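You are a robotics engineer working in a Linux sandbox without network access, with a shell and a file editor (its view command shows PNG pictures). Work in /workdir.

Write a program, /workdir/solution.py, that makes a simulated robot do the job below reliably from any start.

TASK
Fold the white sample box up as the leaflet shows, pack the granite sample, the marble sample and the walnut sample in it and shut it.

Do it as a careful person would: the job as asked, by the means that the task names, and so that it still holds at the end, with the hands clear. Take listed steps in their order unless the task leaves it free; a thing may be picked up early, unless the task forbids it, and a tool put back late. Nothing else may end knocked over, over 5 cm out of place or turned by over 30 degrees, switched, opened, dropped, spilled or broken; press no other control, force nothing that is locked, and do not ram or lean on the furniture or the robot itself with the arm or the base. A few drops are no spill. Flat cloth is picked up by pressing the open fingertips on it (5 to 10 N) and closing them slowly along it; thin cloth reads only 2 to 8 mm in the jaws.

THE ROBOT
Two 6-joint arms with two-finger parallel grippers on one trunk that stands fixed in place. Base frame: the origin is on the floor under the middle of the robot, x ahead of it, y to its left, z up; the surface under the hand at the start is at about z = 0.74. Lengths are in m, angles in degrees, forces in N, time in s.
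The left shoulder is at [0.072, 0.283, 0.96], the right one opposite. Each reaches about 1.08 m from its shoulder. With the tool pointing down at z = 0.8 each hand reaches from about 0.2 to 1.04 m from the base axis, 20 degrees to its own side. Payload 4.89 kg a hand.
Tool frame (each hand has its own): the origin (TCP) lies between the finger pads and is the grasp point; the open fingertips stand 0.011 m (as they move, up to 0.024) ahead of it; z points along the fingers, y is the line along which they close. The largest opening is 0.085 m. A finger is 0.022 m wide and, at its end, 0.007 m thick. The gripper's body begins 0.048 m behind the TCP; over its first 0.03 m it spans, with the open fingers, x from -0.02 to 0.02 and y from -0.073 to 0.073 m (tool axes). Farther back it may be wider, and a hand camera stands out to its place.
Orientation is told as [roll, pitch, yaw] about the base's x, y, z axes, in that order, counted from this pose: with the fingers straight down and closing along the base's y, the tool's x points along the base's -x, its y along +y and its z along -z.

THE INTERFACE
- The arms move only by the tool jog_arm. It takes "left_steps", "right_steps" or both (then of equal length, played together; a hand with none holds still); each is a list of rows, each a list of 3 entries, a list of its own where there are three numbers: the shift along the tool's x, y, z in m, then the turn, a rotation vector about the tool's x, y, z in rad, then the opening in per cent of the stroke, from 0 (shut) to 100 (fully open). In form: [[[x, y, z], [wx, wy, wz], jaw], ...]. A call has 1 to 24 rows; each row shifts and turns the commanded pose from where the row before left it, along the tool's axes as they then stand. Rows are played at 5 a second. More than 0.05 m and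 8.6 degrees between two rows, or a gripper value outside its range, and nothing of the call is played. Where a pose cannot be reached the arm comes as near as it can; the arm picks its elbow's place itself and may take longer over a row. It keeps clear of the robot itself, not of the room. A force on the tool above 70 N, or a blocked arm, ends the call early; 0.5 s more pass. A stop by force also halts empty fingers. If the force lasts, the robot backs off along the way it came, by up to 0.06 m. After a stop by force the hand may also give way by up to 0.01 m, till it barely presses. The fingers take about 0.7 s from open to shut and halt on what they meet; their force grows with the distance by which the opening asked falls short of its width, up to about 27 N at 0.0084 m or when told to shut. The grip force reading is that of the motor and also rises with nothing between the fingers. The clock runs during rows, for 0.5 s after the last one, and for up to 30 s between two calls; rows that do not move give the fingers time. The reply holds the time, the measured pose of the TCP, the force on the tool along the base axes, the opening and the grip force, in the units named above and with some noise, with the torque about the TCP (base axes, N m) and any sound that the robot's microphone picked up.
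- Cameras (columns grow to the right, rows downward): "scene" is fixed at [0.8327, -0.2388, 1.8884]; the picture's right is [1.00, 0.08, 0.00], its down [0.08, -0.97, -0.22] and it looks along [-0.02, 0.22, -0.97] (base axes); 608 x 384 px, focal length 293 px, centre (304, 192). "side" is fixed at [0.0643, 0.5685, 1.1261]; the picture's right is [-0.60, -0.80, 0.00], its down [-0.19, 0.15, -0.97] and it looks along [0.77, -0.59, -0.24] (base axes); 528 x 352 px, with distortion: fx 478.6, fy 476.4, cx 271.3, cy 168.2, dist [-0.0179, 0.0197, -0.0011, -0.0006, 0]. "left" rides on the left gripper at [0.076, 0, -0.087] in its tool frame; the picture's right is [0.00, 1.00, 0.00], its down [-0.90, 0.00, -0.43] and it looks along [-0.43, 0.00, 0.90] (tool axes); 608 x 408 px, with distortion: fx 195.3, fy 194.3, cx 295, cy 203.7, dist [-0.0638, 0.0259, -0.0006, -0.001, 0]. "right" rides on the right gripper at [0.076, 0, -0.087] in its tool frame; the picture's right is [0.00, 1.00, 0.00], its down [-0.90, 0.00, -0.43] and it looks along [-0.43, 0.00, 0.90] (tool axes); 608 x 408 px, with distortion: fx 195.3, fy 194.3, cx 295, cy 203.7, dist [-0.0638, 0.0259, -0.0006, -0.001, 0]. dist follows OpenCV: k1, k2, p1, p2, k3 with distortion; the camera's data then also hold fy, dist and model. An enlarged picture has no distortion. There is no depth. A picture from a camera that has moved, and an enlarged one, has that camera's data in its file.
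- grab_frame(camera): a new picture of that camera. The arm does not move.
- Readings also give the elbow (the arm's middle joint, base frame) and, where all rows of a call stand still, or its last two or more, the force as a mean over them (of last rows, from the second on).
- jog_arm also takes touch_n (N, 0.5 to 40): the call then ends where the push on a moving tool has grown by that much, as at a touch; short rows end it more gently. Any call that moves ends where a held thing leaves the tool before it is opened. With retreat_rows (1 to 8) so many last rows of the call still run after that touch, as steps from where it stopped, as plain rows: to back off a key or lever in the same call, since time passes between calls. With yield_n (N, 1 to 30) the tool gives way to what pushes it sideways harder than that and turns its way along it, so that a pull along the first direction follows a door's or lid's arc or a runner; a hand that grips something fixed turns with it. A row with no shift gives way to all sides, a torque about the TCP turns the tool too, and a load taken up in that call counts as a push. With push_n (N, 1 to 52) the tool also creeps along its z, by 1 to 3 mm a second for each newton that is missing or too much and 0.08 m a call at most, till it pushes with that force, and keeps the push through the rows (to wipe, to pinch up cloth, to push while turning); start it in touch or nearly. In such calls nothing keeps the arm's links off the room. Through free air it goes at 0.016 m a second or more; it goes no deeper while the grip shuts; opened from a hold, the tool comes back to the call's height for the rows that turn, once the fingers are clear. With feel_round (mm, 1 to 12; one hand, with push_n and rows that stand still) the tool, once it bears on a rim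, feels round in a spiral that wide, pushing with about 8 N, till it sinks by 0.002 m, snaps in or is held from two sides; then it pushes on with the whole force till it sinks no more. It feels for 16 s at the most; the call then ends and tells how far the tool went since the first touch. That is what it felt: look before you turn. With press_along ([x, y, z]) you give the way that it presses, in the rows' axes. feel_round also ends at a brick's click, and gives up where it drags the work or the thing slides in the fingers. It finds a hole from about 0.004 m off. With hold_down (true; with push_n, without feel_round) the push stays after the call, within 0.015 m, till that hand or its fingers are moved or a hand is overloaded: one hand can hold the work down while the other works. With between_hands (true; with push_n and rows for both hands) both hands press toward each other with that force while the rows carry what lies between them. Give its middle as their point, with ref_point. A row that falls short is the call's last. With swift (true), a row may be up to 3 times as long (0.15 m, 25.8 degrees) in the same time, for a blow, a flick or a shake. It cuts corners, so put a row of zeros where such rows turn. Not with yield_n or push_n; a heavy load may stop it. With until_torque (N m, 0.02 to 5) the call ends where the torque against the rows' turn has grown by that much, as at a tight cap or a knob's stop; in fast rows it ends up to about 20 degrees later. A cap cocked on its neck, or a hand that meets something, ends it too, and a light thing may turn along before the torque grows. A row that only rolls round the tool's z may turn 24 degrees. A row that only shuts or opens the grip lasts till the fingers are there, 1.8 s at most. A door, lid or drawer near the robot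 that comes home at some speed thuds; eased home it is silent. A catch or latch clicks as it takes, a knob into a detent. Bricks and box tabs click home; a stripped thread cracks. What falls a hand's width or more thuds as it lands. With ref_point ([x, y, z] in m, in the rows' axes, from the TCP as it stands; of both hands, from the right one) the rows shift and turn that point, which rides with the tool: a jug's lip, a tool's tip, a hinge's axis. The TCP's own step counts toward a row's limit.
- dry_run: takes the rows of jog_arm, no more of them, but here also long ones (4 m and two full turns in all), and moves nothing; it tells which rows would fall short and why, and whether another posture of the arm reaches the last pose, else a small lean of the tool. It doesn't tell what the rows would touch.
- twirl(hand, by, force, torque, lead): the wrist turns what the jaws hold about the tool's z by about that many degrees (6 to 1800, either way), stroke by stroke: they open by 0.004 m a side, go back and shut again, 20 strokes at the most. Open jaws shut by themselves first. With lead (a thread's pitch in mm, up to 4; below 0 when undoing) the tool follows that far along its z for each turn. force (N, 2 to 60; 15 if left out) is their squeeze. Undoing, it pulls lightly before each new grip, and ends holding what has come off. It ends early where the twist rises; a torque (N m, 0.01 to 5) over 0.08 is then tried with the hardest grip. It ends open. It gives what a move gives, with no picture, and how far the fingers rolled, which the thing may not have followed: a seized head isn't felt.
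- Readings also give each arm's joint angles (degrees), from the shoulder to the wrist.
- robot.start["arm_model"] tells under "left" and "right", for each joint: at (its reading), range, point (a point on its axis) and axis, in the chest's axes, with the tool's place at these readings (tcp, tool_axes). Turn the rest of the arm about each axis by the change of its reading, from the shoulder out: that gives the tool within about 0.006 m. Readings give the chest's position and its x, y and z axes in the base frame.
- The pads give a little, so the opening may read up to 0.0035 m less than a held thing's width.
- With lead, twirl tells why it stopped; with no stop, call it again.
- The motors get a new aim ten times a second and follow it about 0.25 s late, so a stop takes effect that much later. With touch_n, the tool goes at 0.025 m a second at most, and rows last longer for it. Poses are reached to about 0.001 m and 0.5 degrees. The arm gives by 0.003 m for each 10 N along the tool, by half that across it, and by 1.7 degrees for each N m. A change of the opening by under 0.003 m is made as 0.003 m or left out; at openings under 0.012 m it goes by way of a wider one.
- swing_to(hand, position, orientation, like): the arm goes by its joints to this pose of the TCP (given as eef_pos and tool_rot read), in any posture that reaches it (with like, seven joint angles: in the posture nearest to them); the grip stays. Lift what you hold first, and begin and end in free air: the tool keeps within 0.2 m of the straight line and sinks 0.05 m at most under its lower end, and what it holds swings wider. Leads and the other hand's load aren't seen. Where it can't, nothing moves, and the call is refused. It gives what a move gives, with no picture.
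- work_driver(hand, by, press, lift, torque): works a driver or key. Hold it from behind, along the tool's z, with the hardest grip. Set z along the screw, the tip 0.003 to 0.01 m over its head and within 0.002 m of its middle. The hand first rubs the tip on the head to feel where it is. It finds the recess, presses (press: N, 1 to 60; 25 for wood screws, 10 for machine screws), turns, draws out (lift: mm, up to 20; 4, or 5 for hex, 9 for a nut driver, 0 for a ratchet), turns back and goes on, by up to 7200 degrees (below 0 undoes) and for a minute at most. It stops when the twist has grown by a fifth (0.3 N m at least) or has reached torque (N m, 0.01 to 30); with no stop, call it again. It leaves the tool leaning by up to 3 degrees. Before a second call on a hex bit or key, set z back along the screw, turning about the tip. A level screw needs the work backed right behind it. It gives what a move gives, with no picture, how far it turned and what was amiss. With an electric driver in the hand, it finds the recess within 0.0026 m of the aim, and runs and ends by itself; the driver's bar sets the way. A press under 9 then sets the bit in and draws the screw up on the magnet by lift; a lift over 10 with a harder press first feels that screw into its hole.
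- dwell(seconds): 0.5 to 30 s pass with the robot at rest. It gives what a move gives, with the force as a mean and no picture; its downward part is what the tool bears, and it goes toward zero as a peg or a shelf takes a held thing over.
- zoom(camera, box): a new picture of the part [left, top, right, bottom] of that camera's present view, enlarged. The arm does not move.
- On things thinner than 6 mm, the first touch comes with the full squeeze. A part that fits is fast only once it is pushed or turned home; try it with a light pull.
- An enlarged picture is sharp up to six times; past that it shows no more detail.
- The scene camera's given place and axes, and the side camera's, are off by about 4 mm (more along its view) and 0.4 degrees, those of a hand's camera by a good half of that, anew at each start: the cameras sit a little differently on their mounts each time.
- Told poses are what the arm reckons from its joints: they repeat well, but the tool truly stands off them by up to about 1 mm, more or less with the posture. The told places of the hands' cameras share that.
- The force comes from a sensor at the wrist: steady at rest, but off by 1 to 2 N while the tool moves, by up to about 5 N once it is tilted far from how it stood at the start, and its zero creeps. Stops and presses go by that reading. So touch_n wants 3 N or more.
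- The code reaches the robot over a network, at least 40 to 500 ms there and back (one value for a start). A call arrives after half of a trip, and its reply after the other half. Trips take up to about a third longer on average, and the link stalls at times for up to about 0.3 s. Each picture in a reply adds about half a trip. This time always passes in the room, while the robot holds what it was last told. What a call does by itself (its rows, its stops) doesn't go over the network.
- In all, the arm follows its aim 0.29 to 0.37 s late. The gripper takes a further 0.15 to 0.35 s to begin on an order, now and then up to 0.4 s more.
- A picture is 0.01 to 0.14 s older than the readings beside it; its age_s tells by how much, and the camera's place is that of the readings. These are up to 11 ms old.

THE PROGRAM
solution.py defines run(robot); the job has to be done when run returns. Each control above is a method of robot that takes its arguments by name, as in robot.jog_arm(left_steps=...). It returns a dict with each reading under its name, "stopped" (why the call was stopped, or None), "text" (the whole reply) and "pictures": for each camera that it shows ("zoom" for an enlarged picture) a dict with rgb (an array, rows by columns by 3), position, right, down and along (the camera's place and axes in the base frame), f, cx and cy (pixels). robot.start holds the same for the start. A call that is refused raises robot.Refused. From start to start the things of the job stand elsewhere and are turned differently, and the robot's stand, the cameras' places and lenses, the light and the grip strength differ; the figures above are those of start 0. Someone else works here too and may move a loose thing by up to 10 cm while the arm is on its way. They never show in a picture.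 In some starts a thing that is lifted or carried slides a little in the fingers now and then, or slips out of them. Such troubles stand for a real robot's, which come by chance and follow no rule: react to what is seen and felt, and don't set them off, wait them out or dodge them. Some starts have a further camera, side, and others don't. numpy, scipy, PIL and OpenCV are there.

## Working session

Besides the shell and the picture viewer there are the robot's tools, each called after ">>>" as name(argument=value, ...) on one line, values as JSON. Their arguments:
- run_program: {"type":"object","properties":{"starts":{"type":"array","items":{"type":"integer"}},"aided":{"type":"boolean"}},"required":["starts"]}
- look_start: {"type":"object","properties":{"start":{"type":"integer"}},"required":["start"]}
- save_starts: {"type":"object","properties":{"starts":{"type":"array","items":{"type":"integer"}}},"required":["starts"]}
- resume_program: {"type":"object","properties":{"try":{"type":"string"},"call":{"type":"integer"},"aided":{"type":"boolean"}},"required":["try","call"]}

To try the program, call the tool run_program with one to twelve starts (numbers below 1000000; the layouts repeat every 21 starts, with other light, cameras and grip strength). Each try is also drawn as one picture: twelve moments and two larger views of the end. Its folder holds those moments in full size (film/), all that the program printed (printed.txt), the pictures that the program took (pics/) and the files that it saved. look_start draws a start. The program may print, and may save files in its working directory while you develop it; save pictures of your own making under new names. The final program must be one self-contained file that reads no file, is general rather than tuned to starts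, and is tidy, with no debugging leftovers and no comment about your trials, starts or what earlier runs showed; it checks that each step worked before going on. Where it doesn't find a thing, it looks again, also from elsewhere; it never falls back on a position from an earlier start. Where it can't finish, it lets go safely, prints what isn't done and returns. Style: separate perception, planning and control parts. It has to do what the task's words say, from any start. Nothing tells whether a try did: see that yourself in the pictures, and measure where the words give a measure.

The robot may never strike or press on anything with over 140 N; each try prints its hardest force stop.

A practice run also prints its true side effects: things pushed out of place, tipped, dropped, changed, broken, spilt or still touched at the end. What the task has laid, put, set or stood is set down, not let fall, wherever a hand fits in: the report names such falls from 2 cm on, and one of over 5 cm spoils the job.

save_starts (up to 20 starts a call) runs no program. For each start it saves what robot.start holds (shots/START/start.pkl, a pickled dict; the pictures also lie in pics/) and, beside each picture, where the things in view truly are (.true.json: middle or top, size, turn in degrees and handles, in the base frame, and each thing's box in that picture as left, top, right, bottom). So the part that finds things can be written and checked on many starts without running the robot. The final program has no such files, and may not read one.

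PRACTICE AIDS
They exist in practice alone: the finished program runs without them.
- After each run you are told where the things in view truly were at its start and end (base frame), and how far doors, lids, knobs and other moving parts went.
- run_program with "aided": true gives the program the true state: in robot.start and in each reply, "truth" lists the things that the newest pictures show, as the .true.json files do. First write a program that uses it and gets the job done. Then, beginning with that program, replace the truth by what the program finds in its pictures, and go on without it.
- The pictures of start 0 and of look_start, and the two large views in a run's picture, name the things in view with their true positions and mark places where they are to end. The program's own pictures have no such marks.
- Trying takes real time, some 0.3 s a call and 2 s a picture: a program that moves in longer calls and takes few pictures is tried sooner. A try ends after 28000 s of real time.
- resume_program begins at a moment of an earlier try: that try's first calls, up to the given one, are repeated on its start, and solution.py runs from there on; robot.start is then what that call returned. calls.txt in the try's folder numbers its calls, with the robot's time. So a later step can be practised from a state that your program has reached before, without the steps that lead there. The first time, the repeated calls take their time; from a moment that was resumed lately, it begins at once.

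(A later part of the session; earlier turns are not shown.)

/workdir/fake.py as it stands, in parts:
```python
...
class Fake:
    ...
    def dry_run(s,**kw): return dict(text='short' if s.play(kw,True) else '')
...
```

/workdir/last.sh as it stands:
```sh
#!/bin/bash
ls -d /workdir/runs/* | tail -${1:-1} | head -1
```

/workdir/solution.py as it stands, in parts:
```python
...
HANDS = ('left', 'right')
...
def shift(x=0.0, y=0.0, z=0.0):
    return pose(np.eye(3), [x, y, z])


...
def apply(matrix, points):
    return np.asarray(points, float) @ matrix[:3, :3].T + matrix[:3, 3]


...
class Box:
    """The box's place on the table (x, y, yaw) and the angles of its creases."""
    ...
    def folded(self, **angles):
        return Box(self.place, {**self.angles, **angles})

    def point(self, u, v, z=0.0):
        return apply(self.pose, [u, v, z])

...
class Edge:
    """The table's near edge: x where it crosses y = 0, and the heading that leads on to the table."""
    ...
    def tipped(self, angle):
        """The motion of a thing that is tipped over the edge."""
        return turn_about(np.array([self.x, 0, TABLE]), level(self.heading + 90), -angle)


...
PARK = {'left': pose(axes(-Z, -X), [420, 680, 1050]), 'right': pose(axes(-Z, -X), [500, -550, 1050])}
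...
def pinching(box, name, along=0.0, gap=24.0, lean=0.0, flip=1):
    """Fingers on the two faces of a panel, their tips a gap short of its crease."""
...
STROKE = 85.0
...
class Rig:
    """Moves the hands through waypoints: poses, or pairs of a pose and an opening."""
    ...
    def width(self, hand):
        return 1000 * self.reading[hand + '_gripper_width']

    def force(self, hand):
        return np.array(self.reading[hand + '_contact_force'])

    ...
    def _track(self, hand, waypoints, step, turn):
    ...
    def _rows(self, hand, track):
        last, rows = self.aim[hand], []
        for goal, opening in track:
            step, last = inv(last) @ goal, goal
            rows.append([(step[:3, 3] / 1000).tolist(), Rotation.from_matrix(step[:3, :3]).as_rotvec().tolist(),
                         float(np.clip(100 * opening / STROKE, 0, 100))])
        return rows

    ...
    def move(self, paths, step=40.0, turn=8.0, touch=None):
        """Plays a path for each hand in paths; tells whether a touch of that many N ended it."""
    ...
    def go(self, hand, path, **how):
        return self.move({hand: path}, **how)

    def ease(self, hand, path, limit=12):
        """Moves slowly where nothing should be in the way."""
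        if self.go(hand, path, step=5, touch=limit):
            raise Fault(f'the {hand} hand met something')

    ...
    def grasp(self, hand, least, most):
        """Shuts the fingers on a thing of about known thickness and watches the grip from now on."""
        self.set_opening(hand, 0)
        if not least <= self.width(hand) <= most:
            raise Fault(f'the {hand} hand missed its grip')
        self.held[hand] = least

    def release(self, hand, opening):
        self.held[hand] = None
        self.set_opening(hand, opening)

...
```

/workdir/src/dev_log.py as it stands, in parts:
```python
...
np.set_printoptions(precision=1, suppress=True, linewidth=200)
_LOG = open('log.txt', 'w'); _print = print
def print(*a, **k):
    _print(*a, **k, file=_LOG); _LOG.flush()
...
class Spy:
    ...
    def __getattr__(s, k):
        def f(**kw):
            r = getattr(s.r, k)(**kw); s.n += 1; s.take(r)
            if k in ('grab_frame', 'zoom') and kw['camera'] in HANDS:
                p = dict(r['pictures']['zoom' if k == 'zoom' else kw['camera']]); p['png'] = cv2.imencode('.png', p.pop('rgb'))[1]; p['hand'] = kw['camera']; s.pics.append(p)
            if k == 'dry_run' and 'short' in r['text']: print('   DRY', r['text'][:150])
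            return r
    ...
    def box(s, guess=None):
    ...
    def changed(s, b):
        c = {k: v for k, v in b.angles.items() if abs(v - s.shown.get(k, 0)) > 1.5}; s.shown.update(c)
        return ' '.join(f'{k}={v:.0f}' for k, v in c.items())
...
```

>>> run_program(starts=[7,13,2,10], aided=true)

```text
start 7: the program ran to its end; ended at 177 s after 69 calls; force stops 0; side effects: none; picture: runs/032_start7/film.png
truly, at the start (base frame, m): white sample box middle [0.767, -0.224, 0.741], turned 147.0 degrees; granite sample middle [0.731, 0.086, 0.75], turned -41.0 degrees; white sample box inside top [0.766, -0.226, 0.743], turned 147.0 degrees; marble sample middle [1.0, 0.019, 0.75], turned 55.0 degrees; walnut sample middle [0.878, 0.024, 0.75], turned 115.0 degrees; white sample box lid middle [0.637, -0.428, 0.741], turned to 0.0 degrees (shut 90.0, open 0.0); white sample box right lid wing middle [0.543, -0.371, 0.741], turned to 0.0 degrees (shut 90.0, open 0.0); white sample box back wall middle [0.7, -0.328, 0.741], turned to -0.0 degrees (shut 90.0, open 0.0); white sample box lid flap middle [0.575, -0.523, 0.741], turned to 0.0 degrees (shut 90.0, open 0.0); white sample box right back ear middle [0.601, -0.264, 0.741], turned to 0.0 degrees (shut 90.0, open 0.0); white sample box left lid wing middle [0.727, -0.489, 0.741], turned to 0.0 degrees (shut 90.0, open 0.0); white sample box left back ear middle [0.8, -0.391, 0.741], turned to 0.0 degrees (shut 90.0, open 0.0); white sample box right side middle [0.667, -0.161, 0.741], turned to 0.0 degrees (shut 90.0, open 0.0); white sample box right front ear middle [0.735, -0.055, 0.741], turned to 0.0 degrees (shut 90.0, open 0.0); white sample box left side middle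 [0.866, -0.288, 0.741], turned to 0.0 degrees (shut 90.0, open 0.0); white sample box inner wall middle [0.86, -0.079, 0.741], turned to 0.0 degrees (shut 90.0, open 0.0)
truly, at the end (base frame, m): white sample box middle [0.63, -0.251, 0.741], turned 178.0 degrees; granite sample middle [0.731, 0.086, 0.75], turned -41.0 degrees; white sample box inside top [0.63, -0.253, 0.743], turned 178.0 degrees; marble sample middle [1.0, 0.019, 0.75], turned 55.0 degrees; walnut sample middle [0.878, 0.024, 0.75], turned 115.0 degrees; white sample box left side middle [0.745, -0.255, 0.751], turned to 26.8 degrees (shut 90.0, open 0.0); white sample box left back ear middle [0.742, -0.377, 0.751], turned to 0.1 degrees (shut 90.0, open 0.0); white sample box back wall middle [0.626, -0.375, 0.742], turned to 0.0 degrees (shut 90.0, open 0.0); white sample box left front ear middle [0.749, -0.129, 0.751], turned to 0.6 degrees (shut 90.0, open 0.0); white sample box right side middle [0.531, -0.249, 0.763], turned to 83.2 degrees (shut 90.0, open 0.0); white sample box right front ear middle [0.534, -0.123, 0.763], turned to -1.0 degrees (shut 90.0, open 0.0); white sample box front wall middle [0.633, -0.128, 0.742], turned to 0.4 degrees (shut 90.0, open 0.0); white sample box left lid wing middle [0.732, -0.499, 0.742], turned to 0.2 degrees (shut 90.0, open 0.0); white sample box right back ear middle [0.527, -0.371, 0.763], turned to -0.9 degrees (shut 90.0, open 0.0); white sample box lid middle [0.623, -0.493, 0.742], turned to -0.0 degrees (shut 90.0, open 0.0); white sample box wall top middle [0.634, -0.103, 0.742], turned to 0.1 degrees (shut 90.0, open 0.0)
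truly, parts that move: white sample box lid turns from 90 (shut) to 0 (open) degrees: 0 at the start, -0.1 to 0.1 on the way, -0 at the end; white sample box right lid wing turns from 90 (shut) to 0 (open) degrees: 0 at the start, 0 to 0 on the way, -0 at the end; white sample box back wall turns from 90 (shut) to 0 (open) degrees: -0 at the start, -0.6 to -0 on the way, 0 at the end; white sample box lid flap turns from 90 (shut) to 0 (open) degrees: 0 at the start, 0 to 0 on the way, 0 at the end; white sample box right back ear turns from 90 (shut) to 0 (open) degrees: 0 at the start, -13.4 to 0 on the way, -0.9 at the end; white sample box left lid wing turns from 90 (shut) to 0 (open) degrees: 0 at the start, 0 to 0.2 on the way, 0.2 at the end; white sample box left back ear turns from 90 (shut) to 0 (open) degrees: 0 at the start, 0 to 0.1 on the way, 0.1 at the end; white sample box right side turns from 90 (shut) to 0 (open) degrees: 0 at the start, -0.2 to 140.7 on the way, 83.2 at the end

start 13: the program ran to its end; ended at 149 s after 67 calls; force stops 0; side effects: none; picture: runs/032_start13/film.png
truly, at the start (base frame, m): white sample box middle [0.813, -0.255, 0.741], turned 158.0 degrees; granite sample middle [0.915, 0.069, 0.75], turned 6.0 degrees; white sample box inside top [0.812, -0.257, 0.743], turned 158.0 degrees; marble sample middle [1.035, -0.047, 0.75], turned -176.0 degrees; walnut sample middle [0.821, 0.056, 0.75], turned -169.0 degrees; white sample box right back ear middle [0.658, -0.324, 0.741], turned to 0.0 degrees (shut 90.0, open 0.0); white sample box right lid wing middle [0.62, -0.441, 0.741], turned to 0.0 degrees (shut 90.0, open 0.0); white sample box back wall middle [0.767, -0.369, 0.741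], turned to -0.0 degrees (shut 90.0, open 0.0); white sample box lid middle [0.722, -0.479, 0.741], turned to 0.0 degrees (shut 90.0, open 0.0); white sample box right side middle [0.703, -0.211, 0.741], turned to 0.0 degrees (shut 90.0, open 0.0); white sample box right front ear middle [0.751, -0.095, 0.741], turned to 0.0 degrees (shut 90.0, open 0.0); white sample box lid flap middle [0.68, -0.584, 0.741], turned to 0.0 degrees (shut 90.0, open 0.0); white sample box left lid wing middle [0.822, -0.522, 0.741], turned to 0.0 degrees (shut 90.0, open 0.0); white sample box left back ear middle [0.876, -0.413, 0.741], turned to 0.0 degrees (shut 90.0, open 0.0); white sample box left side middle [0.922, -0.299, 0.741], turned to 0.0 degrees (shut 90.0, open 0.0); white sample box inner wall middle [0.878, -0.095, 0.741], turned to 0.0 degrees (shut 90.0, open 0.0)
truly, at the end (base frame, m): white sample box middle [0.676, -0.249, 0.742], turned 177.0 degrees; granite sample middle [0.915, 0.069, 0.75], turned 6.0 degrees; white sample box inside top [0.676, -0.251, 0.743], turned 177.0 degrees; marble sample middle [1.035, -0.047, 0.75], turned -176.0 degrees; walnut sample middle [0.821, 0.056, 0.75], turned -169.0 degrees; white sample box wall top middle [0.683, -0.101, 0.742], turned to 0.1 degrees (shut 90.0, open 0.0); white sample box front wall middle [0.682, -0.126, 0.742], turned to -0.0 degrees (shut 90.0, open 0.0); white sample box lid middle [0.664, -0.49, 0.741], turned to 0.0 degrees (shut 90.0, open 0.0); white sample box inner wall middle [0.684, -0.077, 0.742], turned to 0.0 degrees (shut 90.0, open 0.0); white sample box left lid wing middle [0.773, -0.498, 0.742], turned to 0.1 degrees (shut 90.0, open 0.0); white sample box right front ear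 middle [0.564, -0.119, 0.742], turned to 0.0 degrees (shut 90.0, open 0.0); white sample box lid flap middle [0.659, -0.604, 0.742], turned to 0.0 degrees (shut 90.0, open 0.0); white sample box back wall middle [0.67, -0.372, 0.742], turned to -0.0 degrees (shut 90.0, open 0.0); white sample box right lid wing middle [0.556, -0.488, 0.742], turned to 0.0 degrees (shut 90.0, open 0.0); white sample box left front ear middle [0.799, -0.13, 0.742], turned to 0.0 degrees (shut 90.0, open 0.0); white sample box left back ear middle [0.788, -0.377, 0.742], turned to 0.0 degrees (shut 90.0, open 0.0)
truly, parts that move: white sample box right back ear turns from 90 (shut) to 0 (open) degrees: 0 at the start, 0 to 0 on the way, 0 at the end; white sample box right lid wing turns from 90 (shut) to 0 (open) degrees: 0 at the start, 0 to 0 on the way, 0 at the end; white sample box back wall turns from 90 (shut) to 0 (open) degrees: -0 at the start, -0 to -0 on the way, -0 at the end; white sample box lid turns from 90 (shut) to 0 (open) degrees: 0 at the start, 0 to 0 on the way, 0 at the end; white sample box right side turns from 90 (shut) to 0 (open) degrees: 0 at the start, 0 to 0 on the way, 0 at the end; white sample box right front ear turns from 90 (shut) to 0 (open) degrees: 0 at the start, 0 to 0 on the way, 0 at the end; white sample box lid flap turns from 90 (shut) to 0 (open) degrees: 0 at the start, 0 to 0 on the way, 0 at the end; white sample box left lid wing turns from 90 (shut) to 0 (open) degrees: 0 at the start, 0 to 0.1 on the way, 0.1 at the end

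start 2: the program ran to its end; ended at 136 s after 54 calls; force stops 0; side effects: none; picture: runs/032_start2/film.png
truly, at the start (base frame, m): white sample box middle [0.814, -0.198, 0.741], turned -171.0 degrees; granite sample middle [0.692, 0.131, 0.75], turned 146.0 degrees; white sample box inside top [0.815, -0.2, 0.743], turned -171.0 degrees; marble sample middle [0.974, 0.199, 0.75], turned -53.0 degrees; walnut sample middle [0.985, 0.042, 0.75], turned 130.0 degrees; white sample box right side middle [0.698, -0.216, 0.741], turned to 0.0 degrees (shut 90.0, open 0.0); white sample box right back ear middle [0.717, -0.338, 0.741], turned to 0.0 degrees (shut 90.0, open 0.0); white sample box right front ear middle [0.678, -0.093, 0.741], turned to 0.0 degrees (shut 90.0, open 0.0); white sample box right lid wing middle [0.745, -0.456, 0.741], turned to 0.0 degrees (shut 90.0, open 0.0); white sample box back wall middle [0.834, -0.32, 0.741], turned to -0.0 degrees (shut 90.0, open 0.0); white sample box front wall middle [0.795, -0.076, 0.741], turned to -0.0 degrees (shut 90.0, open 0.0); white sample box inner wall middle [0.788, -0.028, 0.741], turned to 0.0 degrees (shut 90.0, open 0.0); white sample box wall top middle [0.792, -0.052, 0.741], turned to 0.0 degrees (shut 90.0, open 0.0)
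truly, at the end (base frame, m): white sample box middle [0.628, -0.25, 0.742], turned -179.0 degrees; granite sample middle [0.692, 0.131, 0.75], turned 146.0 degrees; white sample box inside top [0.628, -0.251, 0.743], turned -179.0 degrees; marble sample middle [0.974, 0.199, 0.75], turned -53.0 degrees; walnut sample middle [0.985, 0.042, 0.75], turned 130.0 degrees; white sample box left side middle [0.746, -0.247, 0.742], turned to 0.1 degrees (shut 90.0, open 0.0); white sample box left back ear middle [0.749, -0.37, 0.742], turned to 0.1 degrees (shut 90.0, open 0.0); white sample box back wall middle [0.631, -0.373, 0.742], turned to -0.1 degrees (shut 90.0, open 0.0); white sample box right side middle [0.529, -0.252, 0.763], turned to 82.4 degrees (shut 90.0, open 0.0); white sample box left front ear middle [0.743, -0.122, 0.742], turned to 0.5 degrees (shut 90.0, open 0.0); white sample box right front ear middle [0.526, -0.127, 0.763], turned to -0.9 degrees (shut 90.0, open 0.0); white sample box left lid wing middle [0.742, -0.492, 0.742], turned to 0.2 degrees (shut 90.0, open 0.0); white sample box front wall middle [0.625, -0.127, 0.742], turned to 0.3 degrees (shut 90.0, open 0.0); white sample box lid middle [0.633, -0.491, 0.741], turned to 0.0 degrees (shut 90.0, open 0.0); white sample box right back ear middle [0.531, -0.374, 0.763], turned to -0.9 degrees (shut 90.0, open 0.0); white sample box wall top middle [0.625, -0.102, 0.742], turned to 0.1 degrees (shut 90.0, open 0.0)
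truly, parts that move: white sample box right side turns from 90 (shut) to 0 (open) degrees: 0 at the start, 0 to 139.3 on the way, 82.4 at the end; white sample box right back ear turns from 90 (shut) to 0 (open) degrees: 0 at the start, -10.4 to 0 on the way, -0.9 at the end; white sample box right front ear turns from 90 (shut) to 0 (open) degrees: 0 at the start, -10.4 to 0 on the way, -0.9 at the end; white sample box right lid wing turns from 90 (shut) to 0 (open) degrees: 0 at the start, 0 to 0 on the way, 0 at the end; white sample box back wall turns from 90 (shut) to 0 (open) degrees: -0 at the start, -0.7 to -0 on the way, -0.1 at the end; white sample box front wall turns from 90 (shut) to 0 (open) degrees: -0 at the start, -0 to 0.7 on the way, 0.3 at the end; white sample box inner wall turns from 90 (shut) to 0 (open) degrees: 0 at the start, 0 to 0 on the way, -0 at the end; white sample box wall top turns from 90 (shut) to 0 (open) degrees: 0 at the start, 0 to 0.1 on the way, 0.1 at the end

start 10: the program ran to its end; ended at 627 s after 220 calls; force stops 0; side effects: none; picture: runs/032_start10/film.png
truly, at the start (base frame, m): white sample box middle [0.832, -0.105, 0.741], turned -179.0 degrees; granite sample middle [0.682, 0.089, 0.75], turned -164.0 degrees; white sample box inside top [0.832, -0.107, 0.743], turned -179.0 degrees; marble sample middle [0.802, 0.189, 0.75], turned -17.0 degrees; walnut sample middle [0.917, 0.185, 0.75], turned 68.0 degrees; white sample box right back ear middle [0.716, -0.23, 0.741], turned to 0.0 degrees (shut 90.0, open 0.0); white sample box right side middle [0.713, -0.107, 0.741], turned to 0.0 degrees (shut 90.0, open 0.0); white sample box right lid wing middle [0.727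, -0.351, 0.741], turned to 0.0 degrees (shut 90.0, open 0.0); white sample box right front ear middle [0.712, 0.018, 0.741], turned to 0.0 degrees (shut 90.0, open 0.0); white sample box back wall middle [0.833, -0.229, 0.741], turned to -0.0 degrees (shut 90.0, open 0.0); white sample box lid middle [0.835, -0.347, 0.741], turned to 0.0 degrees (shut 90.0, open 0.0)
truly, at the end (base frame, m): white sample box middle [0.732, -0.18, 0.741], turned 90.0 degrees; granite sample middle [0.682, 0.089, 0.75], turned -164.0 degrees; white sample box inside top [0.73, -0.18, 0.743], turned 90.0 degrees; marble sample middle [0.802, 0.189, 0.75], turned -17.0 degrees; walnut sample middle [0.917, 0.185, 0.75], turned 68.0 degrees; white sample box lid flap middle [0.415, -0.18, 0.875], turned to 0.0 degrees (shut 90.0, open 0.0); white sample box left lid wing middle [0.518, -0.273, 0.831], turned to 86.6 degrees (shut 90.0, open 0.0); white sample box lid middle [0.512, -0.18, 0.816], turned to -1.2 degrees (shut 90.0, open 0.0); white sample box right lid wing middle [0.518, -0.087, 0.831], turned to 87.0 degrees (shut 90.0, open 0.0); white sample box left back ear middle [0.632, -0.252, 0.763], turned to 86.4 degrees (shut 90.0, open 0.0); white sample box back wall middle [0.612, -0.18, 0.753], turned to 32.9 degrees (shut 90.0, open 0.0); white sample box right back ear middle [0.632, -0.107, 0.763], turned to 86.7 degrees (shut 90.0, open 0.0); white sample box left side middle [0.732, -0.276, 0.763], turned to 90.3 degrees (shut 90.0, open 0.0)
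truly, parts that move: white sample box right back ear turns from 90 (shut) to 0 (open) degrees: 0 at the start, -18 to 145.8 on the way, 86.7 at the end; white sample box right side turns from 90 (shut) to 0 (open) degrees: 0 at the start, 0 to 142.3 on the way, 89.8 at the end; white sample box right lid wing turns from 90 (shut) to 0 (open) degrees: 0 at the start, 0 to 146.4 on the way, 87 at the end; white sample box right front ear turns from 90 (shut) to 0 (open) degrees: 0 at the start, -18 to 145.4 on the way, 89.5 at the end; white sample box back wall turns from 90 (shut) to 0 (open) degrees: -0 at the start, -1 to 85.6 on the way, 32.9 at the end; white sample box lid turns from 90 (shut) to 0 (open) degrees: 0 at the start, -2.6 to 5.3 on the way, -1.2 at the end; white sample box inner wall turns from 90 (shut) to 0 (open) degrees: 0 at the start, 0 to 111.5 on the way, 98 at the end; white sample box wall top turns from 90 (shut) to 0 (open) degrees: 0 at the start, 0 to 98 on the way, 81 at the end
```

```bash
cd /workdir; for d in runs/032_*; do echo "#### $d"; grep -v "^==\|^samples" $d/log.txt | cut -c1-170; done
```

```text
#### runs/032_start10
blank [ 832. -105.  181.]
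  box 7 t=7.6 [ 832.  -105.   180.9] tilt 0 
  box 22 t=49.4 [ 689.  -233.   181.3] tilt 0 
  box 37 t=84.9 [ 669.  -248.   180.7] tilt 0 
  box 60 t=171.4 [ 669.  -249.   180.7] tilt 0 side_r=84 side_l=87 ear_fr=-7 ear_fl=-9 ear_br=-7 ear_bl=-10
  box 87 t=255.4 [ 670.  -249.   180.8] tilt 0 ear_fr=85 ear_fl=85
   NOTE 111 308.0 heard: click, click
  box 120 t=321.7 [ 671. -250.  180.] tilt 0 side_r=89 side_l=89 ear_fr=90 ear_fl=90 front=89 rim=81 inner=98
  box 147 t=408.9 [ 671.  -250.   179.9] tilt 0 side_l=90 ear_br=86 ear_bl=86
  box 157 t=436.3 [ 730. -180.   90.] tilt 0 
  box 176 t=495.2 [ 730.  -180.    90.1] tilt 0 back=36 lid=-2
  box 197 t=557.0 [ 731.  -179.    90.3] tilt 0 wing_l=87
  box 217 t=618.5 [ 732. -180.   90.] tilt 0 back=33 wing_r=87
   NOTE 219 626.6 right hand out of reach, approached as far as the arm can: row 10 (row 10: the arm would meet the robot's body; short by 0.013 m and 3.0 degrees)
FAULT a pose was out of reach 219 626.6 ['File "solution.py", line 925, in f', 'File "solution.py", line 760, in fold_tucks', 'File "solution.py", line 718, in crease_tuc
left [ 419.9  679.  1049.4] [-0.6  0.2 -0.2] 85.1
right [ 370.2 -277.2 1007.9] [-1.6 -0.5  0. ] 68.3
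[ 732. -180.   90.] 0 side_r=0 ear_fr=0 ear_fl=0 front=0 rim=0 inner=0 {'granite': array([682.,  89., -74.]), 'marble': array([802., 189.,  73.]), 'walnut': array([917., 
#### runs/032_start13
blank [ 813. -255.  158.]
  box 7 t=7.0 [ 813. -255.  158.] tilt 0 
  box 23 t=47.0 [ 703.  -245.   171.4] tilt 0 
  box 39 t=83.5 [ 688.  -248.   174.7] tilt 0 
  box 54 t=118.6 [ 679.  -249.   176.3] tilt 0 
FAULT the blank does not slide to the edge 66 148.2 ['File "solution.py", line 925, in f', 'File "solution.py", line 594, in raise_sides', 'File "solution.py", line 589, 
left [ 660.1 -112.4  884. ] [ 0.5  1.1 -0.5] 0.0
right [ 691.3 -494.2  885.1] [-0.4 -0.1  0. ] 0.0
[ 676.  -249.   177.1] 0  {'granite': array([915.,  69.,  96.]), 'marble': array([1035.,  -47.,  -86.]), 'walnut': array([821.,  56., -79.])}
#### runs/032_start2
blank [ 814.  -198.   188.9]
  box 7 t=6.8 [ 814.  -198.   188.9] tilt 0 
  box 21 t=42.8 [ 690.  -244.   182.7] tilt 0 
  box 36 t=76.5 [ 669.  -249.   180.9] tilt 0 
FAULT the right hand lost what it held 53 136.0 ['File "solution.py", line 925, in f', 'File "solution.py", line 627, in raise_sides', 'File "solution.py", line 476, in g
left [ 458.5 -203.8  912.5] [ 1.5 -2.3  0.3] 33.9
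right [ 758.5 -296.6  791.5] [ 0.5  0.1 -0.3] 0.0
[ 628.  -250.   181.1] 0 side_r=82 {'granite': array([692., 131., 236.]), 'marble': array([974., 199.,  37.]), 'walnut': array([985.,  42., 220.])}
#### runs/032_start7
blank [ 767.  -224.   147.4]
  box 7 t=7.1 [ 767.  -224.   147.4] tilt 0 
  box 23 t=46.4 [ 697.  -240.   168.8] tilt 0 
  box 37 t=80.7 [ 676.  -247.   176.2] tilt 0 
  box 51 t=114.2 [ 670.  -249.   178.2] tilt 0 
FAULT the right hand lost what it held 68 176.9 ['File "solution.py", line 925, in f', 'File "solution.py", line 627, in raise_sides', 'File "solution.py", line 476, in g
left [ 460.2 -199.6  916.4] [ 0.8 -3.5 -1.1] 34.0
right [ 723.1 -300.5  769.8] [0.5 0.2 3.1] 0.0
[ 630.  -251.   178.4] 0 side_r=83 side_l=27 {'granite': array([731.,  86.,  49.]), 'marble': array([1000.,   19.,  145.]), 'walnut': array([878.,  24., 205.])}
```

```bash
cd /workdir; tail -14 runs/032_start2/calls.txt | tr '\n' ';'; echo; tail -12 runs/032_start7/calls.txt | tr '\n' ';'; ls runs/032_start2/film runs/032_start7/film | tr '\n' ' '; cat runs/032_start2/printed.txt | head -5; python3 - <<'EOF'
from PIL import Image
import glob
fs=sorted(glob.glob('runs/032_start2/film/*'))[-4:]+sorted(glob.glob('runs/032_start7/film/*'))[-4:]
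ims=[Image.open(f) for f in fs]; print(ims[0].size)
W,H=400,250; M=Image.new('RGB',(W*4,H*2))
for i,m in enumerate(ims): M.paste(m.resize((W,H)),(i%4*W,i//4*H))
M.save('pics/m.png')
EOF
```

```text
41 94.7 s jog_arm;42 99.9 s jog_arm;43 112.5 s dwell;44 115.2 s jog_arm;45 118.3 s jog_arm;46 121.7 s jog_arm;47 124.6 s jog_arm;48 126.7 s jog_arm;49 128.3 s jog_arm;50 130.3 s jog_arm;51 133.7 s jog_arm;52 135.1 s jog_arm;53 136.0 s jog_arm;54 136.1 s grab_frame;
58 150.8 s dwell;59 153.5 s jog_arm;60 156.7 s jog_arm;61 160.0 s jog_arm;62 162.9 s jog_arm;63 165.1 s jog_arm;64 167.2 s jog_arm;65 169.3 s jog_arm;66 172.7 s jog_arm;67 176.0 s jog_arm;68 176.9 s jog_arm;69 177.0 s grab_frame;runs/032_start2/film: 00_0s.png 01_12s.png 02_25s.png 03_43s.png 04_54s.png 05_69s.png 06_77s.png 07_87s.png 08_100s.png 09_122s.png 10_135s.png 11_136s.png  runs/032_start7/film: 00_0s.png 01_13s.png 02_24s.png 03_45s.png 04_58s.png 05_73s.png 06_86s.png 07_100s.png 08_114s.png 09_151s.png 10_169s.png 11_177s.png (640, 400)
```

View /workdir/pics/m.png

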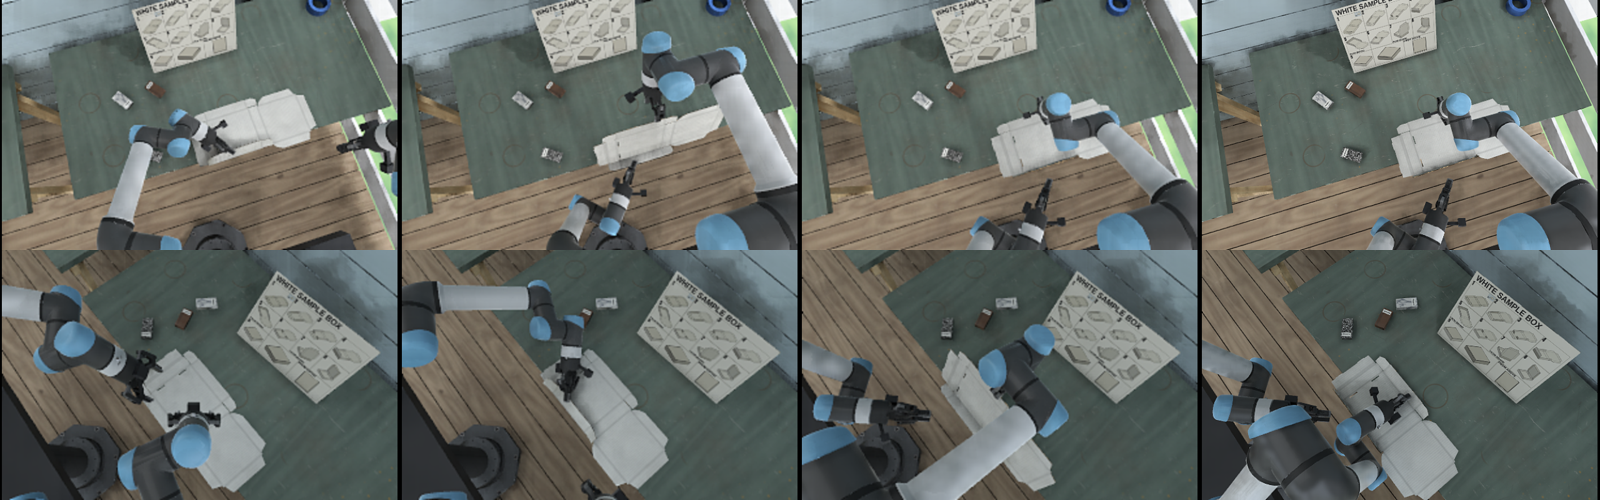

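```bash
cd /workdir; python3 - <<'EOF'
p='src/dev_log.py'; s=open(p).read()
s=s.replace("""            if k == 'dry_run'""","""            if k in ('jog_arm', 'dwell'):
                fr = __import__('sys')._getframe(); w = []
                while fr:
                    if isinstance(fr.f_locals.get('self'), Job): w.append(f'{fr.f_code.co_name}:{fr.f_lineno}')
                    fr = fr.f_back
                _TR.write(f"{s.n} {s.t} {w[:1]} " + ' '.join(f"{h[0]}{'*' if h + '_steps' in kw else ' '} p={1000 * np.array(r[h + '_eef_pos'])} F={np.array(r[h + '_contact_force'])} w={1000 * r[h + '_gripper_width']:.1f}/{r[h + '_grip_force']:.0f}" for h in HANDS) + f" {(r['stopped'] or '')[11:62]}\\n"); _TR.flush()
            if k == 'dry_run'""").replace("_LOG = open","_TR = open('trace.txt', 'w'); _LOG = open")
open(p,'w').write(s)
EOF
cat > src/dev_e.py <<'EOF'
def run(robot):
    spy = Spy(robot); rig = Rig(spy); rig.opening['left'] = 0; edge = Edge(600., 0.); box = Box([669, -249, 180.9]); tip = 65
    def see(tag):
        spy.grab_frame(camera='scene'); b = spy.box(); t = spy.T['white sample box']; print(tag, t['centre'], t['yaw'], t['tilt'], spy.changed(b), 'w', rig.width('right'), rig.reading['right_grip_force'], rig.force('right'), rig.force('left'))
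    near = lambda angle, gap=27: pinching(box.folded(side_r=angle), 'side_r', -30, gap, 40)
    far = lambda angle, tipped, gap=27: edge.tipped(tipped) @ pinching(box.folded(side_l=angle), 'side_l', 50, gap, 0, -1)
    see('tipped'); print(apply(edge.tipped(65), box.point(0, 0, 1.5)))
    rig.go('right', [(far(0, tip, 110), STROKE), far(0, tip, 80)]); rig.ease('right', far(0, tip)); rig.grasp('right', 1, 6); see('pinched')
    rig.release('left', 34); rig.go('left', [edge.tipped(tip) @ near(86, 90), shift(z=150) @ edge.tipped(tip) @ near(86, 120)]); see('left off')
    rig.held['right'] = None
    P = np.linspace(0, 1, 13)
    for k in range(4):
        rig.go('right', [far(75 * p, tip * (1 - p)) for p in P[3 * k + 1:3 * k + 4]]); see(f'low {k}'); print('   exp', apply(edge.tipped(tip * (1 - P[3 * k + 3])), box.point(0, 0, 1.5)), 75 * P[3 * k + 3])
EOF
cat src/[1-5]_*.py src/dev_log.py src/dev_e.py > solution.py
```

```text
(no output)
```

>>> resume_program(try="032_start2", call=45, aided=true)

```text
start 2: the program ran to its end; ended at 137 s after 16 calls; force stops 0; side effects: sample box left side is still touched; picture: runs/033_start2/film.png
truly, at the start (base frame, m): white sample box middle [0.814, -0.198, 0.741], turned -171.0 degrees; granite sample middle [0.692, 0.131, 0.75], turned 146.0 degrees; white sample box inside top [0.815, -0.2, 0.743], turned -171.0 degrees; marble sample middle [0.974, 0.199, 0.75], turned -53.0 degrees; walnut sample middle [0.985, 0.042, 0.75], turned 130.0 degrees; white sample box right side middle [0.698, -0.216, 0.741], turned to 0.0 degrees (shut 90.0, open 0.0); white sample box right back ear middle [0.717, -0.338, 0.741], turned to 0.0 degrees (shut 90.0, open 0.0); white sample box right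 front ear middle [0.678, -0.093, 0.741], turned to 0.0 degrees (shut 90.0, open 0.0); white sample box right lid wing middle [0.745, -0.456, 0.741], turned to 0.0 degrees (shut 90.0, open 0.0); white sample box back wall middle [0.834, -0.32, 0.741], turned to -0.0 degrees (shut 90.0, open 0.0); white sample box front wall middle [0.795, -0.076, 0.741], turned to -0.0 degrees (shut 90.0, open 0.0); white sample box inner wall middle [0.788, -0.028, 0.741], turned to 0.0 degrees (shut 90.0, open 0.0); white sample box wall top middle [0.792, -0.052, 0.741], turned to 0.0 degrees (shut 90.0, open 0.0)
truly, at the end (base frame, m): white sample box middle [0.645, -0.249, 0.747], turned -180.0 degrees; granite sample middle [0.692, 0.131, 0.75], turned 146.0 degrees; white sample box inside top [0.644, -0.25, 0.748], turned -180.0 degrees; marble sample middle [0.974, 0.199, 0.75], turned -53.0 degrees; walnut sample middle [0.985, 0.042, 0.75], turned 130.0 degrees; white sample box left side middle [0.76, -0.248, 0.766], turned to 16.1 degrees (shut 90.0, open 0.0); white sample box left back ear middle [0.761, -0.37, 0.766], turned to 0.1 degrees (shut 90.0, open 0.0); white sample box back wall middle [0.645, -0.372, 0.747], turned to 0.0 degrees (shut 90.0, open 0.0); white sample box left front ear middle [0.759, -0.123, 0.766], turned to 0.6 degrees (shut 90.0, open 0.0); white sample box right side middle [0.543, -0.249, 0.757], turned to 82.4 degrees (shut 90.0, open 0.0); white sample box right front ear middle [0.542, -0.124, 0.756], turned to -0.9 degrees (shut 90.0, open 0.0); white sample box left lid wing middle [0.754, -0.492, 0.759], turned to 0.3 degrees (shut 90.0, open 0.0); white sample box front wall middle [0.644, -0.125, 0.747], turned to 0.6 degrees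 (shut 90.0, open 0.0); white sample box lid middle [0.646, -0.49, 0.747], turned to -0.0 degrees (shut 90.0, open 0.0); white sample box wall top middle [0.643, -0.101, 0.747], turned to 0.1 degrees (shut 90.0, open 0.0); white sample box right back ear middle [0.544, -0.372, 0.757], turned to -0.9 degrees (shut 90.0, open 0.0)
truly, parts that move: white sample box right side turns from 90 (shut) to 0 (open) degrees: 0 at the start, 0 to 139.3 on the way, 82.4 at the end; white sample box right back ear turns from 90 (shut) to 0 (open) degrees: 0 at the start, -10.4 to 0 on the way, -0.9 at the end; white sample box right front ear turns from 90 (shut) to 0 (open) degrees: 0 at the start, -10.4 to 0 on the way, -0.9 at the end; white sample box right lid wing turns from 90 (shut) to 0 (open) degrees: 0 at the start, 0 to 0 on the way, 0 at the end; white sample box back wall turns from 90 (shut) to 0 (open) degrees: -0 at the start, -0.7 to -0 on the way, 0 at the end; white sample box front wall turns from 90 (shut) to 0 (open) degrees: -0 at the start, -0 to 0.7 on the way, 0.6 at the end; white sample box inner wall turns from 90 (shut) to 0 (open) degrees: 0 at the start, 0 to 0 on the way, -0 at the end; white sample box wall top turns from 90 (shut) to 0 (open) degrees: 0 at the start, 0 to 0.1 on the way, 0.1 at the end
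```

```bash
cd /workdir; cat $(./last.sh)/log.txt | cut -c1-250; cut -c1-200 $(./last.sh)/trace.txt
```

```text
tipped [0.625, -0.249, 0.804] -178.0 68 side_r=88 w 85.2 0.1 [-0.2 -0.4 -0.1] [-0.9 -1.7  0. ]
[ 627.8 -249.   803.2]
pinched [0.628, -0.249, 0.803] -178.0 65 side_r=86 w 2.7 15.4 [-0.5 -0.5  0.2] [-2.4 -2.2  1.9]
left off [0.628, -0.249, 0.802] -178.0 65 side_r=82 w 2.7 15.5 [-0.3 -0.9  0.6] [ 1.4 -2.3  0.5]
low 0 [0.642, -0.249, 0.793] -179.0 50 side_l=11 w 3.9 16.5 [-2.4 -0.9 -0.2] [ 0.9 -2.2  0.5]
   exp [ 644.4 -249.   792.9] 18.75
low 1 [0.65, -0.249, 0.778] -179.0 36 side_l=14 w 7.2 19.9 [-1.8 -1.2  0.9] [ 1.1 -2.2  0.4]
   exp [ 657.4 -249.   778.3] 37.5
low 2 [0.65, -0.249, 0.762] -180.0 22  w 9.9 20.2 [-1.5 -1.6  1.5] [ 0.9 -2.2  0.3]
   exp [ 665.8 -249.   760.7] 56.25
low 3 [0.645, -0.249, 0.747] -180.0 6 side_l=16 w 12.9 19.8 [ 0.2 -1.   1.8] [ 0.9 -2.3  0.4]
   exp [ 669.  -249.   741.5] 75.0
2 121.7 [] l  p=[ 545.2 -203.9  730.1] F=[-0.2 -1.8  0.7] w=3.3/15 r* p=[ 713.9 -297.4  984.8] F=[-0.3 -0.4  0.2] w=85.2/0 
3 124.6 [] l  p=[ 545.  -204.   730.1] F=[ 0.2 -2.   0.8] w=3.3/15 r* p=[ 690.8 -298.2  936.7] F=[ 0.  -0.9  0.7] w=85.2/0 
4 126.8 [] l  p=[ 544.1 -204.3  730.5] F=[-2.4 -2.2  1.9] w=3.3/16 r* p=[ 691.1 -298.3  937. ] F=[-0.5 -0.5  0.2] w=2.7/15 
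6 129.0 [] l* p=[ 544.1 -204.2  730.5] F=[ 1.6 -2.3  0.8] w=33.9/0 r  p=[ 691.2 -298.3  936.8] F=[-0.7 -0.5  0.5] w=2.7/15 
7 131.1 [] l* p=[ 458.  -205.2  914.5] F=[ 1.4 -2.3  0.5] w=33.9/0 r  p=[ 691.2 -298.3  936.7] F=[-0.3 -0.9  0.6] w=2.7/16 
9 132.4 [] l  p=[ 457.7 -205.2  914.6] F=[ 0.9 -2.2  0.5] w=33.9/0 r* p=[ 728.5 -298.2  913. ] F=[-2.4 -0.9 -0.2] w=3.9/16 
11 133.8 [] l  p=[ 457.7 -205.3  914.6] F=[ 1.1 -2.2  0.4] w=33.9/0 r* p=[ 757.3 -298.5  877.5] F=[-1.8 -1.2  0.9] w=7.2/20 
13 135.2 [] l  p=[ 457.7 -205.3  914.6] F=[ 0.9 -2.2  0.3] w=33.9/0 r* p=[ 774.6 -298.7  835.7] F=[-1.5 -1.6  1.5] w=9.9/20 
15 136.6 [] l  p=[ 457.7 -205.2  914.5] F=[ 0.9 -2.3  0.4] w=33.9/0 r* p=[ 779.1 -298.7  790.1] F=[ 0.2 -1.   1.8] w=12.9/20 
```

```bash
cd /workdir
cat > src/dev_e.py <<'EOF'
def run(robot):
    rig = Rig(robot); rig.move(PARK)
    for hand, flip, lean in (('left', 1, -20), ('left', -1, 20), ('left', 1, -35), ('left', -1, 35), ('right', 1, -20), ('right', -1, 20), ('right', 1, -35), ('right', -1, 35)):
        for x in (730, 705):
            b = Box([x, -180, 90], dict(back=35, lid=-2))
            grip = lambda a, gap=16: pinching(b.folded(flap=a), 'flap', 0, gap, lean, flip)
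            P = [shift(z=40) @ grip(0, 80), grip(0, 60)] + [grip(a) for a in (0, 30, 60, 90, 120, 150)] + [grip(90), grip(90, 90)]
            tr = rig._track(hand, P, np.inf, 120.)
            print(hand, flip, lean, x, robot.dry_run(**{hand + '_steps': rig._rows(hand, tr)})['text'][:150])
EOF
cat src/[1-5]_*.py src/dev_log.py src/dev_e.py > solution.py
```

```text
(no output)
```

>>> resume_program(try="031_start7", call=1, aided=true)

```text
start 7: the program ran to its end; ended at 6 s after 17 calls; force stops 0; side effects: none; picture: runs/034_start7/film.png
truly, at the start (base frame, m): white sample box middle [0.767, -0.224, 0.741], turned 147.0 degrees; granite sample middle [0.731, 0.086, 0.75], turned -41.0 degrees; white sample box inside top [0.766, -0.226, 0.743], turned 147.0 degrees; marble sample middle [1.0, 0.019, 0.75], turned 55.0 degrees; walnut sample middle [0.878, 0.024, 0.75], turned 115.0 degrees; white sample box lid middle [0.637, -0.428, 0.741], turned to 0.0 degrees (shut 90.0, open 0.0); white sample box right lid wing middle [0.543, -0.371, 0.741], turned to 0.0 degrees (shut 90.0, open 0.0); white sample box back wall middle [0.7, -0.328, 0.741], turned to -0.0 degrees (shut 90.0, open 0.0); white sample box lid flap middle [0.575, -0.523, 0.741], turned to 0.0 degrees (shut 90.0, open 0.0); white sample box right back ear middle [0.601, -0.264, 0.741], turned to 0.0 degrees (shut 90.0, open 0.0); white sample box left lid wing middle [0.727, -0.489, 0.741], turned to 0.0 degrees (shut 90.0, open 0.0); white sample box left back ear middle [0.8, -0.391, 0.741], turned to 0.0 degrees (shut 90.0, open 0.0); white sample box right side middle [0.667, -0.161, 0.741], turned to 0.0 degrees (shut 90.0, open 0.0); white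 sample box right front ear middle [0.735, -0.055, 0.741], turned to 0.0 degrees (shut 90.0, open 0.0); white sample box left side middle [0.866, -0.288, 0.741], turned to 0.0 degrees (shut 90.0, open 0.0); white sample box inner wall middle [0.86, -0.079, 0.741], turned to 0.0 degrees (shut 90.0, open 0.0)
truly, at the end (base frame, m): white sample box middle [0.767, -0.224, 0.741], turned 147.0 degrees; granite sample middle [0.731, 0.086, 0.75], turned -41.0 degrees; white sample box inside top [0.766, -0.226, 0.743], turned 147.0 degrees; marble sample middle [1.0, 0.019, 0.75], turned 55.0 degrees; walnut sample middle [0.878, 0.024, 0.75], turned 115.0 degrees; white sample box lid flap middle [0.575, -0.523, 0.741], turned to 0.0 degrees (shut 90.0, open 0.0); white sample box lid middle [0.637, -0.428, 0.741], turned to 0.0 degrees (shut 90.0, open 0.0); white sample box right lid wing middle [0.543, -0.371, 0.741], turned to 0.0 degrees (shut 90.0, open 0.0); white sample box left lid wing middle [0.727, -0.489, 0.741], turned to 0.0 degrees (shut 90.0, open 0.0); white sample box back wall middle [0.7, -0.328, 0.741], turned to -0.0 degrees (shut 90.0, open 0.0); white sample box right back ear middle [0.601, -0.264, 0.741], turned to 0.0 degrees (shut 90.0, open 0.0)
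truly, parts that move: white sample box lid turns from 90 (shut) to 0 (open) degrees: 0 at the start, 0 to 0 on the way, 0 at the end; white sample box right lid wing turns from 90 (shut) to 0 (open) degrees: 0 at the start, 0 to 0 on the way, 0 at the end; white sample box back wall turns from 90 (shut) to 0 (open) degrees: -0 at the start, -0 to -0 on the way, -0 at the end; white sample box lid flap turns from 90 (shut) to 0 (open) degrees: 0 at the start, 0 to 0 on the way, 0 at the end; white sample box right back ear turns from 90 (shut) to 0 (open) degrees: 0 at the start, 0 to 0 on the way, 0 at the end; white sample box left lid wing turns from 90 (shut) to 0 (open) degrees: 0 at the start, 0 to 0 on the way, 0 at the end; white sample box left back ear turns from 90 (shut) to 0 (open) degrees: 0 at the start, 0 to 0 on the way, 0 at the end; white sample box right side turns from 90 (shut) to 0 (open) degrees: 0 at the start, 0 to 0 on the way, 0 at the end
```

```bash
cd /workdir; cat $(./last.sh)/log.txt | cut -c1-250
```

```text
left 1 -20 730 every row is in reach
left 1 -20 705 every row is in reach
left -1 20 730 every row is in reach
left -1 20 705 every row is in reach
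left 1 -35 730 every row is in reach
left 1 -35 705 every row is in reach
left -1 35 730 every row is in reach
left -1 35 705 every row is in reach
right 1 -20 730 every row is in reach
right 1 -20 705 every row is in reach
right -1 20 730 every row is in reach
right -1 20 705 every row is in reach
right 1 -35 730 every row is in reach
right 1 -35 705 every row is in reach
right -1 35 730 every row is in reach
right -1 35 705 every row is in reach
```

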